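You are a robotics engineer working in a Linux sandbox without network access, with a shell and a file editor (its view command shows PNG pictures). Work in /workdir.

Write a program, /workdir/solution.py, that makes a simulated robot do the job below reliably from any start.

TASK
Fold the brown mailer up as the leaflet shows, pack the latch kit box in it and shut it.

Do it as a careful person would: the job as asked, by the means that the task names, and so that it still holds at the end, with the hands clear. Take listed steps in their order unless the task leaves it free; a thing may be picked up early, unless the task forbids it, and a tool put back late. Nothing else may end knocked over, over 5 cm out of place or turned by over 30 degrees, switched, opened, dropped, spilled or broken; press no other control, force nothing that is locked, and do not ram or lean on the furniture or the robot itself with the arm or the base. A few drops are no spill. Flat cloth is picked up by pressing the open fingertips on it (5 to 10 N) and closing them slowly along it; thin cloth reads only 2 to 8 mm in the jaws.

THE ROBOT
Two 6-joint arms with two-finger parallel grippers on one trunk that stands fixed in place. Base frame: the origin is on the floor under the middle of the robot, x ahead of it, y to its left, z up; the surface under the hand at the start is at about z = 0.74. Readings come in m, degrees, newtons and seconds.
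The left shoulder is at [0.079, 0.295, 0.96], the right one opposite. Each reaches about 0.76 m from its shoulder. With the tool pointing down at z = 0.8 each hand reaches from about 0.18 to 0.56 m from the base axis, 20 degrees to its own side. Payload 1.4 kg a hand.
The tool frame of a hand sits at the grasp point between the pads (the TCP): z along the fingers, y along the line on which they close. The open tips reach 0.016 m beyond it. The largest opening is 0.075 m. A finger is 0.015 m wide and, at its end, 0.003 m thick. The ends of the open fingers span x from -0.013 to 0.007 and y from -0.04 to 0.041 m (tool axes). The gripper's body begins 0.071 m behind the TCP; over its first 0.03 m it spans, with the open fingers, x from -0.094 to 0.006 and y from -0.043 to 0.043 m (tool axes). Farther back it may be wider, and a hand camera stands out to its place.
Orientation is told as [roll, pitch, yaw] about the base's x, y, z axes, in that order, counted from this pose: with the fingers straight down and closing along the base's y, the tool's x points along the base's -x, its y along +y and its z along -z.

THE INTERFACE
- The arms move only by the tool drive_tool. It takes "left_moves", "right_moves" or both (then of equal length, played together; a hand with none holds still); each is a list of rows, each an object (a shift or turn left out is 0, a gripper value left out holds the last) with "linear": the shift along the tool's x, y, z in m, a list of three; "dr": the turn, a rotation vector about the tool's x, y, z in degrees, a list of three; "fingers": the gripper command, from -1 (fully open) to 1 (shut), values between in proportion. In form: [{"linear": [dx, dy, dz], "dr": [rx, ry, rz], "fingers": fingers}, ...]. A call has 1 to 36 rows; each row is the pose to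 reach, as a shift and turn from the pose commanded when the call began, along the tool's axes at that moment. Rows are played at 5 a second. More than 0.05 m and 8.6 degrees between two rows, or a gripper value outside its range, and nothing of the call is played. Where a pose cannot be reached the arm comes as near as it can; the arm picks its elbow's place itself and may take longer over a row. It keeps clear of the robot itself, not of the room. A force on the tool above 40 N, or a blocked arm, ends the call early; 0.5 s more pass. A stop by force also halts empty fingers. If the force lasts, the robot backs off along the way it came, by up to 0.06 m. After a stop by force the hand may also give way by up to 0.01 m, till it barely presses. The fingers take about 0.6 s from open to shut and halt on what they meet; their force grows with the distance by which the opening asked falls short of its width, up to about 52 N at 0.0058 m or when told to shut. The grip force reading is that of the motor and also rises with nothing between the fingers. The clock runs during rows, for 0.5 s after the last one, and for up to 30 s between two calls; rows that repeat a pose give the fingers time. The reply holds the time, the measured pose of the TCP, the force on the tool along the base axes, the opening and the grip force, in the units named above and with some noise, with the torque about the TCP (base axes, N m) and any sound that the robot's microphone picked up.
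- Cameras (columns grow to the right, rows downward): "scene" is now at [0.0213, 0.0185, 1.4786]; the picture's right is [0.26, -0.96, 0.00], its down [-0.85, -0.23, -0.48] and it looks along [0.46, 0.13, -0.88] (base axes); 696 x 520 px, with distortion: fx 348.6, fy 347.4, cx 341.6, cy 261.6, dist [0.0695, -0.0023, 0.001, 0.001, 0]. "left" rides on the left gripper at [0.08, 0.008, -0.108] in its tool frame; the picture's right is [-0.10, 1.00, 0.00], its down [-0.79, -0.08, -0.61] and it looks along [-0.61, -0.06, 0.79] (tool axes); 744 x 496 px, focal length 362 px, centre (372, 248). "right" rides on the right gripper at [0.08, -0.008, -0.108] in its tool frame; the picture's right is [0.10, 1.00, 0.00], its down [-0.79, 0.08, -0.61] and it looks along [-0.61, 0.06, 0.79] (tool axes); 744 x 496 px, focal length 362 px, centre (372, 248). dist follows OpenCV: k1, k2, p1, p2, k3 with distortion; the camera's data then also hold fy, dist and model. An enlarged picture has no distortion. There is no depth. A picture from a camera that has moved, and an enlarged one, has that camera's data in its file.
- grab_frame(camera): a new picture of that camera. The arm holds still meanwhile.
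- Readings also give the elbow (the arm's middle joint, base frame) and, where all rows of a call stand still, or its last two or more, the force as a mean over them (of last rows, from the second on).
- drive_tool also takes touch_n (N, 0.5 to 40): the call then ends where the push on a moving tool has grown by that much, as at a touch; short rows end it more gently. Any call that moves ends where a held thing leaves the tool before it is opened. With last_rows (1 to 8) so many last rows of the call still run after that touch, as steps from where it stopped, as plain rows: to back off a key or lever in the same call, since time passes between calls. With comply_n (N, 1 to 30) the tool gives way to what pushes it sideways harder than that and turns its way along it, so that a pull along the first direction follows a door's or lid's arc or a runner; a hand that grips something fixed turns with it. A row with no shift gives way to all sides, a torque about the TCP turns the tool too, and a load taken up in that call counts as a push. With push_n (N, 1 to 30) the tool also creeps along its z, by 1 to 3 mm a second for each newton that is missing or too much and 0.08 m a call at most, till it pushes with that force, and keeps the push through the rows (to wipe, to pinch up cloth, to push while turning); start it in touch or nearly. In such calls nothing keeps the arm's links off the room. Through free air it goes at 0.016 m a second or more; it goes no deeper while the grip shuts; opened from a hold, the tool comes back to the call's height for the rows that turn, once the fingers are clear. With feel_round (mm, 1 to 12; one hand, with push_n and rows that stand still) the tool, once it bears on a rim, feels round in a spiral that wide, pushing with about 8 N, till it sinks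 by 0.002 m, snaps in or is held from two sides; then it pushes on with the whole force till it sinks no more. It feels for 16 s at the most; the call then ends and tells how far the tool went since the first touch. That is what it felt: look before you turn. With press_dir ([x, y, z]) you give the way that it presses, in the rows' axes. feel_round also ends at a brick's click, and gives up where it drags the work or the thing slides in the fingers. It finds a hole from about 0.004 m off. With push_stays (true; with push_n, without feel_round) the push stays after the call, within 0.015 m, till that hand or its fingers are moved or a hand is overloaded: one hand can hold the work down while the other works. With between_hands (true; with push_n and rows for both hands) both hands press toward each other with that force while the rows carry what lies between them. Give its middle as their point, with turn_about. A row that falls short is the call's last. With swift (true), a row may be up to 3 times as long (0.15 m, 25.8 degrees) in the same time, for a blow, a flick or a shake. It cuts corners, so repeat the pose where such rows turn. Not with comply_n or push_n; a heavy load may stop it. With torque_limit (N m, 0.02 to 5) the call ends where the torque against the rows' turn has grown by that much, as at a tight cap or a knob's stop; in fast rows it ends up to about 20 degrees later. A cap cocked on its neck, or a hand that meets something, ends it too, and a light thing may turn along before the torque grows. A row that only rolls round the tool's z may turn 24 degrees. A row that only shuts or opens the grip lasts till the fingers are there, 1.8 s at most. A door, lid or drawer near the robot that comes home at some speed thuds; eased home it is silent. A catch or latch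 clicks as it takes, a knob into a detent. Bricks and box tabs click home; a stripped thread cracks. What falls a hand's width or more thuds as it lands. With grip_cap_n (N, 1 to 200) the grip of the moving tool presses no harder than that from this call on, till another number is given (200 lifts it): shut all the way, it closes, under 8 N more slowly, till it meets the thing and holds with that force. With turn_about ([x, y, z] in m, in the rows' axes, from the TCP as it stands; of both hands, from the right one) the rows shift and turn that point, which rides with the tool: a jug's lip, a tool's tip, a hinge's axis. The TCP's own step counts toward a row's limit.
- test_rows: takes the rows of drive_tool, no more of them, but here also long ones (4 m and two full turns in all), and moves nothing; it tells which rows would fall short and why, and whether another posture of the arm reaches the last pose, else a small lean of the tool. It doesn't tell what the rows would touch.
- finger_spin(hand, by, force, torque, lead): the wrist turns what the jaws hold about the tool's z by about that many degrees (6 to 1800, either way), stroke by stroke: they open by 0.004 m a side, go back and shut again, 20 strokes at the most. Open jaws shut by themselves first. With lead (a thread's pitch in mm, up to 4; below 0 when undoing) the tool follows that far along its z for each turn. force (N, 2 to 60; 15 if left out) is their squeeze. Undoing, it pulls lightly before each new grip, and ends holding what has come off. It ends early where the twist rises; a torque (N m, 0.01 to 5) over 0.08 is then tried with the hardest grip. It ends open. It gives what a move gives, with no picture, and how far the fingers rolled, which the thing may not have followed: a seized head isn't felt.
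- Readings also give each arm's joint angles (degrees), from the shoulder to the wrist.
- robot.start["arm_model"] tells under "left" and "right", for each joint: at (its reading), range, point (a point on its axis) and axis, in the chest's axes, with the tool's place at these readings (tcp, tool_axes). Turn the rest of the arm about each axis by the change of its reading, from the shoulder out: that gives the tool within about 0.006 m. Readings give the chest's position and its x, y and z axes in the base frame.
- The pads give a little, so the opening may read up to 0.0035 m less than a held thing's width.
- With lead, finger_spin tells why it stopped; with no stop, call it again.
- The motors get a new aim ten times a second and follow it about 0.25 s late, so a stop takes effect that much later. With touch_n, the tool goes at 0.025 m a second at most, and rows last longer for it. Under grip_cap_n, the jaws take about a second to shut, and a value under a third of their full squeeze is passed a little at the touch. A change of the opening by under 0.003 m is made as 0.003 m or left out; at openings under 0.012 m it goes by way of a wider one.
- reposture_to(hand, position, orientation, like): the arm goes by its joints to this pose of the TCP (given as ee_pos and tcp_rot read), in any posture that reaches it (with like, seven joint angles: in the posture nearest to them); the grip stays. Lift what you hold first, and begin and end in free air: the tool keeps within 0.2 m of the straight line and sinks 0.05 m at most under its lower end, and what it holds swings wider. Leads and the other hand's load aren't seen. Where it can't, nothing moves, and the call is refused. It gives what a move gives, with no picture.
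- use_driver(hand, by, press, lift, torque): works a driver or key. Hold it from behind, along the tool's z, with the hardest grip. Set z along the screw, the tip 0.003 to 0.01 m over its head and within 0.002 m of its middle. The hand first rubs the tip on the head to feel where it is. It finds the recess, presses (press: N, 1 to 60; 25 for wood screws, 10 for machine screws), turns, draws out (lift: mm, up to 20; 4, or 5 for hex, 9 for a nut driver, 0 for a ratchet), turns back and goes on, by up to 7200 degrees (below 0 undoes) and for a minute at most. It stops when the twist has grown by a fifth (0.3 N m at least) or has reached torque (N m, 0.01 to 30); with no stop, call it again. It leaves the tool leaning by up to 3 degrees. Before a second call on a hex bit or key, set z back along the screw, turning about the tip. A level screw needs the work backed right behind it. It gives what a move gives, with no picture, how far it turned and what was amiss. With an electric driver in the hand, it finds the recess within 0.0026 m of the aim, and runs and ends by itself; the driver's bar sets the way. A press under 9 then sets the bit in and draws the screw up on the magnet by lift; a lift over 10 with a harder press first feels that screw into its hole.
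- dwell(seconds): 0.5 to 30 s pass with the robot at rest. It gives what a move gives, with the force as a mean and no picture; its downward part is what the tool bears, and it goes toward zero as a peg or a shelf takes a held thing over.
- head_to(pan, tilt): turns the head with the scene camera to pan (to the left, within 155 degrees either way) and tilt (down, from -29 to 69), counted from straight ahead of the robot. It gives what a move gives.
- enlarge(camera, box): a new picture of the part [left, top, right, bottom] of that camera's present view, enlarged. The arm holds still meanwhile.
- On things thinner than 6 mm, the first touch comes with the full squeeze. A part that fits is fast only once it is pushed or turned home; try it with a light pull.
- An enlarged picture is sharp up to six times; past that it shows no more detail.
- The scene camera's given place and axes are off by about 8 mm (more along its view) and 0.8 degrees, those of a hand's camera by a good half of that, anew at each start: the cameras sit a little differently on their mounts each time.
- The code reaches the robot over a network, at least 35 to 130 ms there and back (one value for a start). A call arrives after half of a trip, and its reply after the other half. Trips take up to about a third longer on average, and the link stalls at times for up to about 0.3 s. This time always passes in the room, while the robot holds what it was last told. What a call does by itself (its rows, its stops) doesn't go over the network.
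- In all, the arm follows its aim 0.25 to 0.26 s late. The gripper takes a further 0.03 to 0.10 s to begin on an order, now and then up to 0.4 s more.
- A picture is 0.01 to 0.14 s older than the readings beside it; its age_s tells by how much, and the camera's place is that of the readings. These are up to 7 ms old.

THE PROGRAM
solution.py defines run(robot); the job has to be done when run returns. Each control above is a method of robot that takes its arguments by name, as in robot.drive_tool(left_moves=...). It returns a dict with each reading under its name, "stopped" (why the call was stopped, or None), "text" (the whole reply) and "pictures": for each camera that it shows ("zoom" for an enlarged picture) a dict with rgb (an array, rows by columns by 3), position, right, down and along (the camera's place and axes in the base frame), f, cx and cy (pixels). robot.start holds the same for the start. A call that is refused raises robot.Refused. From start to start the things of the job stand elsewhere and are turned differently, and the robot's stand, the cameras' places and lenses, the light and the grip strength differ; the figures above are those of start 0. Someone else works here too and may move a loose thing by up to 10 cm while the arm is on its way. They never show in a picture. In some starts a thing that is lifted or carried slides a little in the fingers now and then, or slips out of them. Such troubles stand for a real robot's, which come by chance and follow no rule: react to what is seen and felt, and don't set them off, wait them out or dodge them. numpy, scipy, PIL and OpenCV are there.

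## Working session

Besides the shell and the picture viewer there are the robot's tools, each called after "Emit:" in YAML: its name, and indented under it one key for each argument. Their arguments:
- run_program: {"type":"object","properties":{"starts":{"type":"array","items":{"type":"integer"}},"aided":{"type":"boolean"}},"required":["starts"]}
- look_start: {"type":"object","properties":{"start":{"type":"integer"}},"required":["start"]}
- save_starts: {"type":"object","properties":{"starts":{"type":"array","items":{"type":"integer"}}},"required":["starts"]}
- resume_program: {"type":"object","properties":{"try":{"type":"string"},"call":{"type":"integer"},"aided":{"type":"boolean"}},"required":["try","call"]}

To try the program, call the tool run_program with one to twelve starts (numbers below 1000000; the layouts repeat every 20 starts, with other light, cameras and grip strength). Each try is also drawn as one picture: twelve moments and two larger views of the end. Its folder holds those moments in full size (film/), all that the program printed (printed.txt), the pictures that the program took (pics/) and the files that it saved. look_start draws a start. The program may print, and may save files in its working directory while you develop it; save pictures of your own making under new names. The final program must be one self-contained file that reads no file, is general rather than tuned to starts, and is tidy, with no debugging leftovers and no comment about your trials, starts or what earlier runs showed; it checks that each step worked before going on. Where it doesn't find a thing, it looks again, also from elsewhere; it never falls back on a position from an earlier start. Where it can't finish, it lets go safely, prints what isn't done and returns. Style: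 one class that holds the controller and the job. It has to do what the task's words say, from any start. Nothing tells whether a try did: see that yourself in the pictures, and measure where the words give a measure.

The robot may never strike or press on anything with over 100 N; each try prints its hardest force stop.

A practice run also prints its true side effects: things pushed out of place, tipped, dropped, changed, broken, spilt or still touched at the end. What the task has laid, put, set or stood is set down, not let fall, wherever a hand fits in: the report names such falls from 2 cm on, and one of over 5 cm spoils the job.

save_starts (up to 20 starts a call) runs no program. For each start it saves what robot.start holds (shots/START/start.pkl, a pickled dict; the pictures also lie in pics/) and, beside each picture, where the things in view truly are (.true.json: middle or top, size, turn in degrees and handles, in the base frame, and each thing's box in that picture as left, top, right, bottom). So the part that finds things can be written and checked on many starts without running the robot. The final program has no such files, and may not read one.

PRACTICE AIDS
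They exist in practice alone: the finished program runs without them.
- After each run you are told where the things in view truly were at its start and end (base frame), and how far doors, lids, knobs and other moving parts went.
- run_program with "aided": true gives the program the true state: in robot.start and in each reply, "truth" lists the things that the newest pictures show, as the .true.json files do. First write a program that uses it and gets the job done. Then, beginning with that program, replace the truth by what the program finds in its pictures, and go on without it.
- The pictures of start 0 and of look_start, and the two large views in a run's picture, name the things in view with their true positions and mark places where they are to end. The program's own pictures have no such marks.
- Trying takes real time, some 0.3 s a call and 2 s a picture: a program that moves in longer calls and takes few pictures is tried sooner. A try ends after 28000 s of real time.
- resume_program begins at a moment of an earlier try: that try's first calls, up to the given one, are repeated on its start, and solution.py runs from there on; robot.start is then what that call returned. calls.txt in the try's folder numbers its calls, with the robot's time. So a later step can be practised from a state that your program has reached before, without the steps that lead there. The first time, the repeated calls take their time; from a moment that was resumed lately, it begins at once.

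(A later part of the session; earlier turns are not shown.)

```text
truly, at the end (base frame, m): brown mailer middle [0.373, 0.089, 0.907], turned -117.0 degrees; latch kit box middle [0.56, -0.24, 0.754], turned 60.0 degrees; brown mailer inside top [0.376, 0.087, 0.908], turned -117.0 degrees; brown mailer left outer wall middle [0.423, 0.17, 0.93], turned to 90.1 degrees (shut 90.0, open 0.0); brown mailer left inner wall middle [0.42, 0.165, 0.933], turned to 115.5 degrees (shut 90.0, open 0.0); brown mailer right lid wing middle [0.429, -0.046, 1.012], turned to -25.7 degrees (shut 90.0, open 0.0); brown mailer left wall top middle [0.429, 0.167, 0.962], turned to 64.3 degrees (shut 90.0, open 0.0); brown mailer left back ear middle [0.453, 0.15, 0.924], turned to 89.7 degrees (shut 90.0, open 0.0); brown mailer left front ear middle [0.391, 0.184, 0.938], turned to 89.7 degrees (shut 90.0, open 0.0); brown mailer lid middle [0.468, 0.049, 1.006], turned to -4.1 degrees (shut 90.0, open 0.0); brown mailer right back ear middle [0.371, -0.009, 0.94], turned to 88.6 degrees (shut 90.0, open 0.0); brown mailer back wall middle [0.434, 0.059, 0.924], turned to 82.4 degrees (shut 90.0, open 0.0); brown mailer front wall middle [0.327, 0.117, 0.95], turned to 85.5 degrees (shut 90.0, open 0.0); brown mailer left lid wing middle [0.513, 0.144, 0.999], turned to 9.3 degrees (shut 90.0, open 0.0); brown mailer tuck flap middle [0.501, 0.04, 1.083], turned to 0.4 degrees (shut 90.0, open 0.0); brown mailer right front ear middle [0.308, 0.023, 0.954], turned to 85.2 degrees (shut 90.0, open 0.0)
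truly, parts that move: brown mailer right inner wall turns from 90 (shut) to 0 (open) degrees: 0 at the start, 0 to 2.1 on the way, 0.7 at the end; brown mailer front wall turns from 90 (shut) to 0 (open) degrees: 0 at the start, 0 to 142.8 on the way, 85.5 at the end; brown mailer left front ear turns from 90 (shut) to 0 (open) degrees: -0 at the start, -17.9 to 148.7 on the way, 89.7 at the end; brown mailer right wall top turns from 90 (shut) to 0 (open) degrees: 0 at the start, -0.9 to 2.1 on the way, -0.4 at the end; brown mailer left outer wall turns from 90 (shut) to 0 (open) degrees: -0 at the start, -0.7 to 90.6 on the way, 90.1 at the end; brown mailer right outer wall turns from 90 (shut) to 0 (open) degrees: -0 at the start, -0.1 to 6.9 on the way, 0.8 at the end; brown mailer right front ear turns from 90 (shut) to 0 (open) degrees: -0 at the start, -17.9 to 143.5 on the way, 85.2 at the end; brown mailer left wall top turns from 90 (shut) to 0 (open) degrees: 0 at the start, 0 to 96.7 on the way, 64.3 at the end
setback 7 stopped in row 4 (left hand): the arm was blocked; the commanded pose is now the measured one
retry 7 a left ear is not folded in
setback 9 stopped in row 8 (left hand): the held thing left the tool; the commanded pose is now the measured one
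UNFINISHED the mailer was lost from sight

start 9: the program ran to its end; ended at 695 s after 404 calls; force stops 0; side effects: none; picture: runs/080_start9/film.png
truly, at the start (base frame, m): brown mailer middle [0.45, 0.2, 0.741], turned -90.0 degrees; latch kit box middle [0.556, -0.176, 0.754], turned -65.0 degrees; brown mailer inside top [0.454, 0.2, 0.743], turned -90.0 degrees; brown mailer front wall middle [0.359, 0.2, 0.741], turned to 0.0 degrees (shut 90.0, open 0.0); brown mailer left front ear middle [0.361, 0.317, 0.741], turned to -0.0 degrees (shut 90.0, open 0.0); brown mailer left outer wall middle [0.45, 0.325, 0.741], turned to -0.0 degrees (shut 90.0, open 0.0); brown mailer right front ear middle [0.36, 0.084, 0.741], turned to -0.0 degrees (shut 90.0, open 0.0); brown mailer left wall top middle [0.451, 0.36, 0.741], turned to 0.0 degrees (shut 90.0, open 0.0); brown mailer left inner wall middle [0.451, 0.394, 0.741], turned to 0.0 degrees (shut 90.0, open 0.0); brown mailer right outer wall middle [0.449, 0.075, 0.741], turned to -0.0 degrees (shut 90.0, open 0.0); brown mailer back wall middle [0.54, 0.199, 0.741], turned to -0.0 degrees (shut 90.0, open 0.0); brown mailer left back ear middle [0.54, 0.315, 0.741], turned to 0.0 degrees (shut 90.0, open 0.0); brown mailer right wall top middle [0.448, 0.04, 0.741], turned to 0.0 degrees (shut 90.0, open 0.0); brown mailer right inner wall middle [0.448, 0.006, 0.741], turned to 0.0 degrees (shut 90.0, open 0.0); brown mailer right back ear middle [0.538, 0.083, 0.741], turned to 0.0 degrees (shut 90.0, open 0.0); brown mailer lid middle [0.629, 0.199, 0.741], turned to -0.0 degrees (shut 90.0, open 0.0)
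truly, at the end (base frame, m): brown mailer middle [0.417, 0.026, 0.741], turned -92.0 degrees; latch kit box middle [0.555, -0.232, 0.754], turned -120.0 degrees; brown mailer inside top [0.421, 0.025, 0.743], turned -92.0 degrees; brown mailer left front ear middle [0.387, 0.117, 0.773], turned to 89.5 degrees (shut 90.0, open 0.0); brown mailer left wall top middle [0.421, 0.116, 0.805], turned to 90.4 degrees (shut 90.0, open 0.0); brown mailer left lid wing middle [0.479, 0.128, 0.863], turned to 8.8 degrees (shut 90.0, open 0.0); brown mailer left outer wall middle [0.421, 0.119, 0.773], turned to 89.5 degrees (shut 90.0, open 0.0); brown mailer left inner wall middle [0.421, 0.112, 0.773], turned to 89.0 degrees (shut 90.0, open 0.0); brown mailer left back ear middle [0.454, 0.114, 0.772], turned to 89.5 degrees (shut 90.0, open 0.0); brown mailer right lid wing middle [0.475, -0.082, 0.863], turned to -0.9 degrees (shut 90.0, open 0.0); brown mailer right wall top middle [0.414, -0.065, 0.805], turned to 77.5 degrees (shut 90.0, open 0.0); brown mailer right front ear middle [0.38, -0.063, 0.773], turned to 89.5 degrees (shut 90.0, open 0.0)
truly, parts that move: brown mailer front wall turns from 90 (shut) to 0 (open) degrees: 0 at the start, 0 to 143.4 on the way, 87.8 at the end; brown mailer left front ear turns from 90 (shut) to 0 (open) degrees: -0 at the start, -19.7 to 148.3 on the way, 89.5 at the end; brown mailer left outer wall turns from 90 (shut) to 0 (open) degrees: -0 at the start, -0.6 to 90.5 on the way, 89.5 at the end; brown mailer right front ear turns from 90 (shut) to 0 (open) degrees: -0 at the start, -19.7 to 142.3 on the way, 89.5 at the end; brown mailer left wall top turns from 90 (shut) to 0 (open) degrees: 0 at the start, 0 to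 93.9 on the way, 90.4 at the end; brown mailer left inner wall turns from 90 (shut) to 0 (open) degrees: 0 at the start, -0.1 to 107.8 on the way, 89 at the end; brown mailer right outer wall turns from 90 (shut) to 0 (open) degrees: -0 at the start, -0 to 90.4 on the way, 89.7 at the end; brown mailer back wall turns from 90 (shut) to 0 (open) degrees: -0 at the start, -0.2 to 109.2 on the way, 89.1 at the end
setback 10 stopped in row 8 (right hand): the held thing left the tool; the commanded pose is now the measured one
setback 11 the right arm does not reach its place
setback 11 the right arm does not reach its place
retry 11 the kit box is not packed
setback 11 the right arm does not reach its place
retry 11 the kit box is not packed
setback 11 the right arm does not reach its place
retry 11 the kit box is not packed
setback 11 the right arm does not reach its place
UNFINISHED the kit box is not packed

start 10: the program ran to its end; ended at 736 s after 427 calls; force stops 0; side effects: spares mailer lid is still touched; picture: runs/080_start10/film.png
truly, at the start (base frame, m): brown mailer middle [0.302, 0.144, 0.741], turned -108.0 degrees; latch kit box middle [0.464, -0.164, 0.754], turned -104.0 degrees; brown mailer inside top [0.306, 0.143, 0.743], turned -108.0 degrees; brown mailer front wall middle [0.216, 0.172, 0.741], turned to 0.0 degrees (shut 90.0, open 0.0); brown mailer left outer wall middle [0.341, 0.263, 0.741], turned to -0.0 degrees (shut 90.0, open 0.0); brown mailer left front ear middle [0.253, 0.282, 0.741], turned to -0.0 degrees (shut 90.0, open 0.0); brown mailer back wall middle [0.389, 0.116, 0.741], turned to -0.0 degrees (shut 90.0, open 0.0); brown mailer left wall top middle [0.351, 0.296, 0.741], turned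 to 0.0 degrees (shut 90.0, open 0.0); brown mailer left back ear middle [0.423, 0.227, 0.741], turned to 0.0 degrees (shut 90.0, open 0.0); brown mailer right front ear middle [0.182, 0.061, 0.741], turned to -0.0 degrees (shut 90.0, open 0.0); brown mailer right outer wall middle [0.264, 0.025, 0.741], turned to -0.0 degrees (shut 90.0, open 0.0); brown mailer left inner wall middle [0.362, 0.329, 0.741], turned to 0.0 degrees (shut 90.0, open 0.0); brown mailer right back ear middle [0.352, 0.006, 0.741], turned to 0.0 degrees (shut 90.0, open 0.0); brown mailer right wall top middle [0.253, -0.008, 0.741], turned to 0.0 degrees (shut 90.0, open 0.0); brown mailer lid middle [0.473, 0.089, 0.741], turned to -0.0 degrees (shut 90.0, open 0.0); brown mailer right inner wall middle [0.243, -0.041, 0.741], turned to 0.0 degrees (shut 90.0, open 0.0)
truly, at the end (base frame, m): brown mailer middle [0.427, 0.026, 0.742], turned -93.0 degrees; latch kit box middle [0.549, -0.229, 0.754], turned -119.0 degrees; brown mailer inside top [0.431, 0.026, 0.743], turned -93.0 degrees; brown mailer right lid wing middle [0.484, -0.082, 0.863], turned to -0.5 degrees (shut 90.0, open 0.0); brown mailer lid middle [0.489, 0.023, 0.862], turned to -1.7 degrees (shut 90.0, open 0.0); brown mailer left inner wall middle [0.434, 0.169, 0.797], turned to 54.3 degrees (shut 90.0, open 0.0); brown mailer right back ear middle [0.456, -0.067, 0.772], turned to 84.5 degrees (shut 90.0, open 0.0); brown mailer tuck flap middle [0.492, 0.023, 0.947], turned to 0.0 degrees (shut 90.0, open 0.0); brown mailer left wall top middle [0.435, 0.181, 0.766], turned to 40.7 degrees (shut 90.0, open 0.0); brown mailer back wall middle [0.486, 0.024, 0.773], turned to 89.4 degrees (shut 90.0, open 0.0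); brown mailer left lid wing middle [0.49, 0.129, 0.863], turned to 8.9 degrees (shut 90.0, open 0.0); brown mailer left front ear middle [0.397, 0.12, 0.773], turned to 85.9 degrees (shut 90.0, open 0.0); brown mailer left outer wall middle [0.433, 0.149, 0.752], turned to 19.7 degrees (shut 90.0, open 0.0); brown mailer right front ear middle [0.388, -0.065, 0.773], turned to 82.4 degrees (shut 90.0, open 0.0); brown mailer right outer wall middle [0.421, -0.098, 0.742], turned to 0.6 degrees (shut 90.0, open 0.0); brown mailer left back ear middle [0.465, 0.118, 0.772], turned to 83.8 degrees (shut 90.0, open 0.0)
truly, parts that move: brown mailer front wall turns from 90 (shut) to 0 (open) degrees: 0 at the start, 0 to 144.4 on the way, 86.5 at the end; brown mailer left outer wall turns from 90 (shut) to 0 (open) degrees: -0 at the start, -0.3 to 90.4 on the way, 19.7 at the end; brown mailer left front ear turns from 90 (shut) to 0 (open) degrees: -0 at the start, -22.1 to 144 on the way, 85.9 at the end; brown mailer back wall turns from 90 (shut) to 0 (open) degrees: -0 at the start, -0.1 to 108.8 on the way, 89.4 at the end; brown mailer left wall top turns from 90 (shut) to 0 (open) degrees: 0 at the start, 0 to 90 on the way, 40.7 at the end; brown mailer left back ear turns from 90 (shut) to 0 (open) degrees: 0 at the start, -6 to 142 on the way, 83.8 at the end; brown mailer right front ear turns from 90 (shut) to 0 (open) degrees: -0 at the start, -22.1 to 139 on the way, 82.4 at the end; brown mailer right outer wall turns from 90 (shut) to 0 (open) degrees: -0 at the start, -0.1 to 7.1 on the way, 0.6 at the end
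setback 9 stopped in row 2 (left hand): the held thing left the tool; the commanded pose is now the measured one
retry 9 the left side wall is not rolled in
retry 9 the left side wall is not rolled in
retry 9 the left side wall is not rolled in
retry 9 the left side wall is not rolled in
UNFINISHED the left side wall is not rolled in
```

```bash
cd /workdir; tail -3 /tmp/mon.txt; ls runs | tail -15; wc -l src/*.py
```

```text
20:20:17 555 0.26 8
20:21:17 432 0.21 5
20:22:17 349 0.08 2
078_start19
078_start5
078_start7
078_start9
079_start7
080_start1
080_start10
080_start2
080_start3
080_start4
080_start5
080_start6
080_start7
080_start8
080_start9
  429 src/00_base.py
   27 src/05_kit.py
  208 src/06_model.py
   51 src/07_moves.py
  313 src/20_control.py
  113 src/30_prepare.py
  269 src/40_fold.py
   74 src/50_shut.py
   65 src/60_job.py
   99 src/90_dev.py
 1648 total
Batches run in PARALLEL (>=4). ~1.8k tokens per start in reply. sum.py RUN [regex]. Out of reach in last row resets the command.
```

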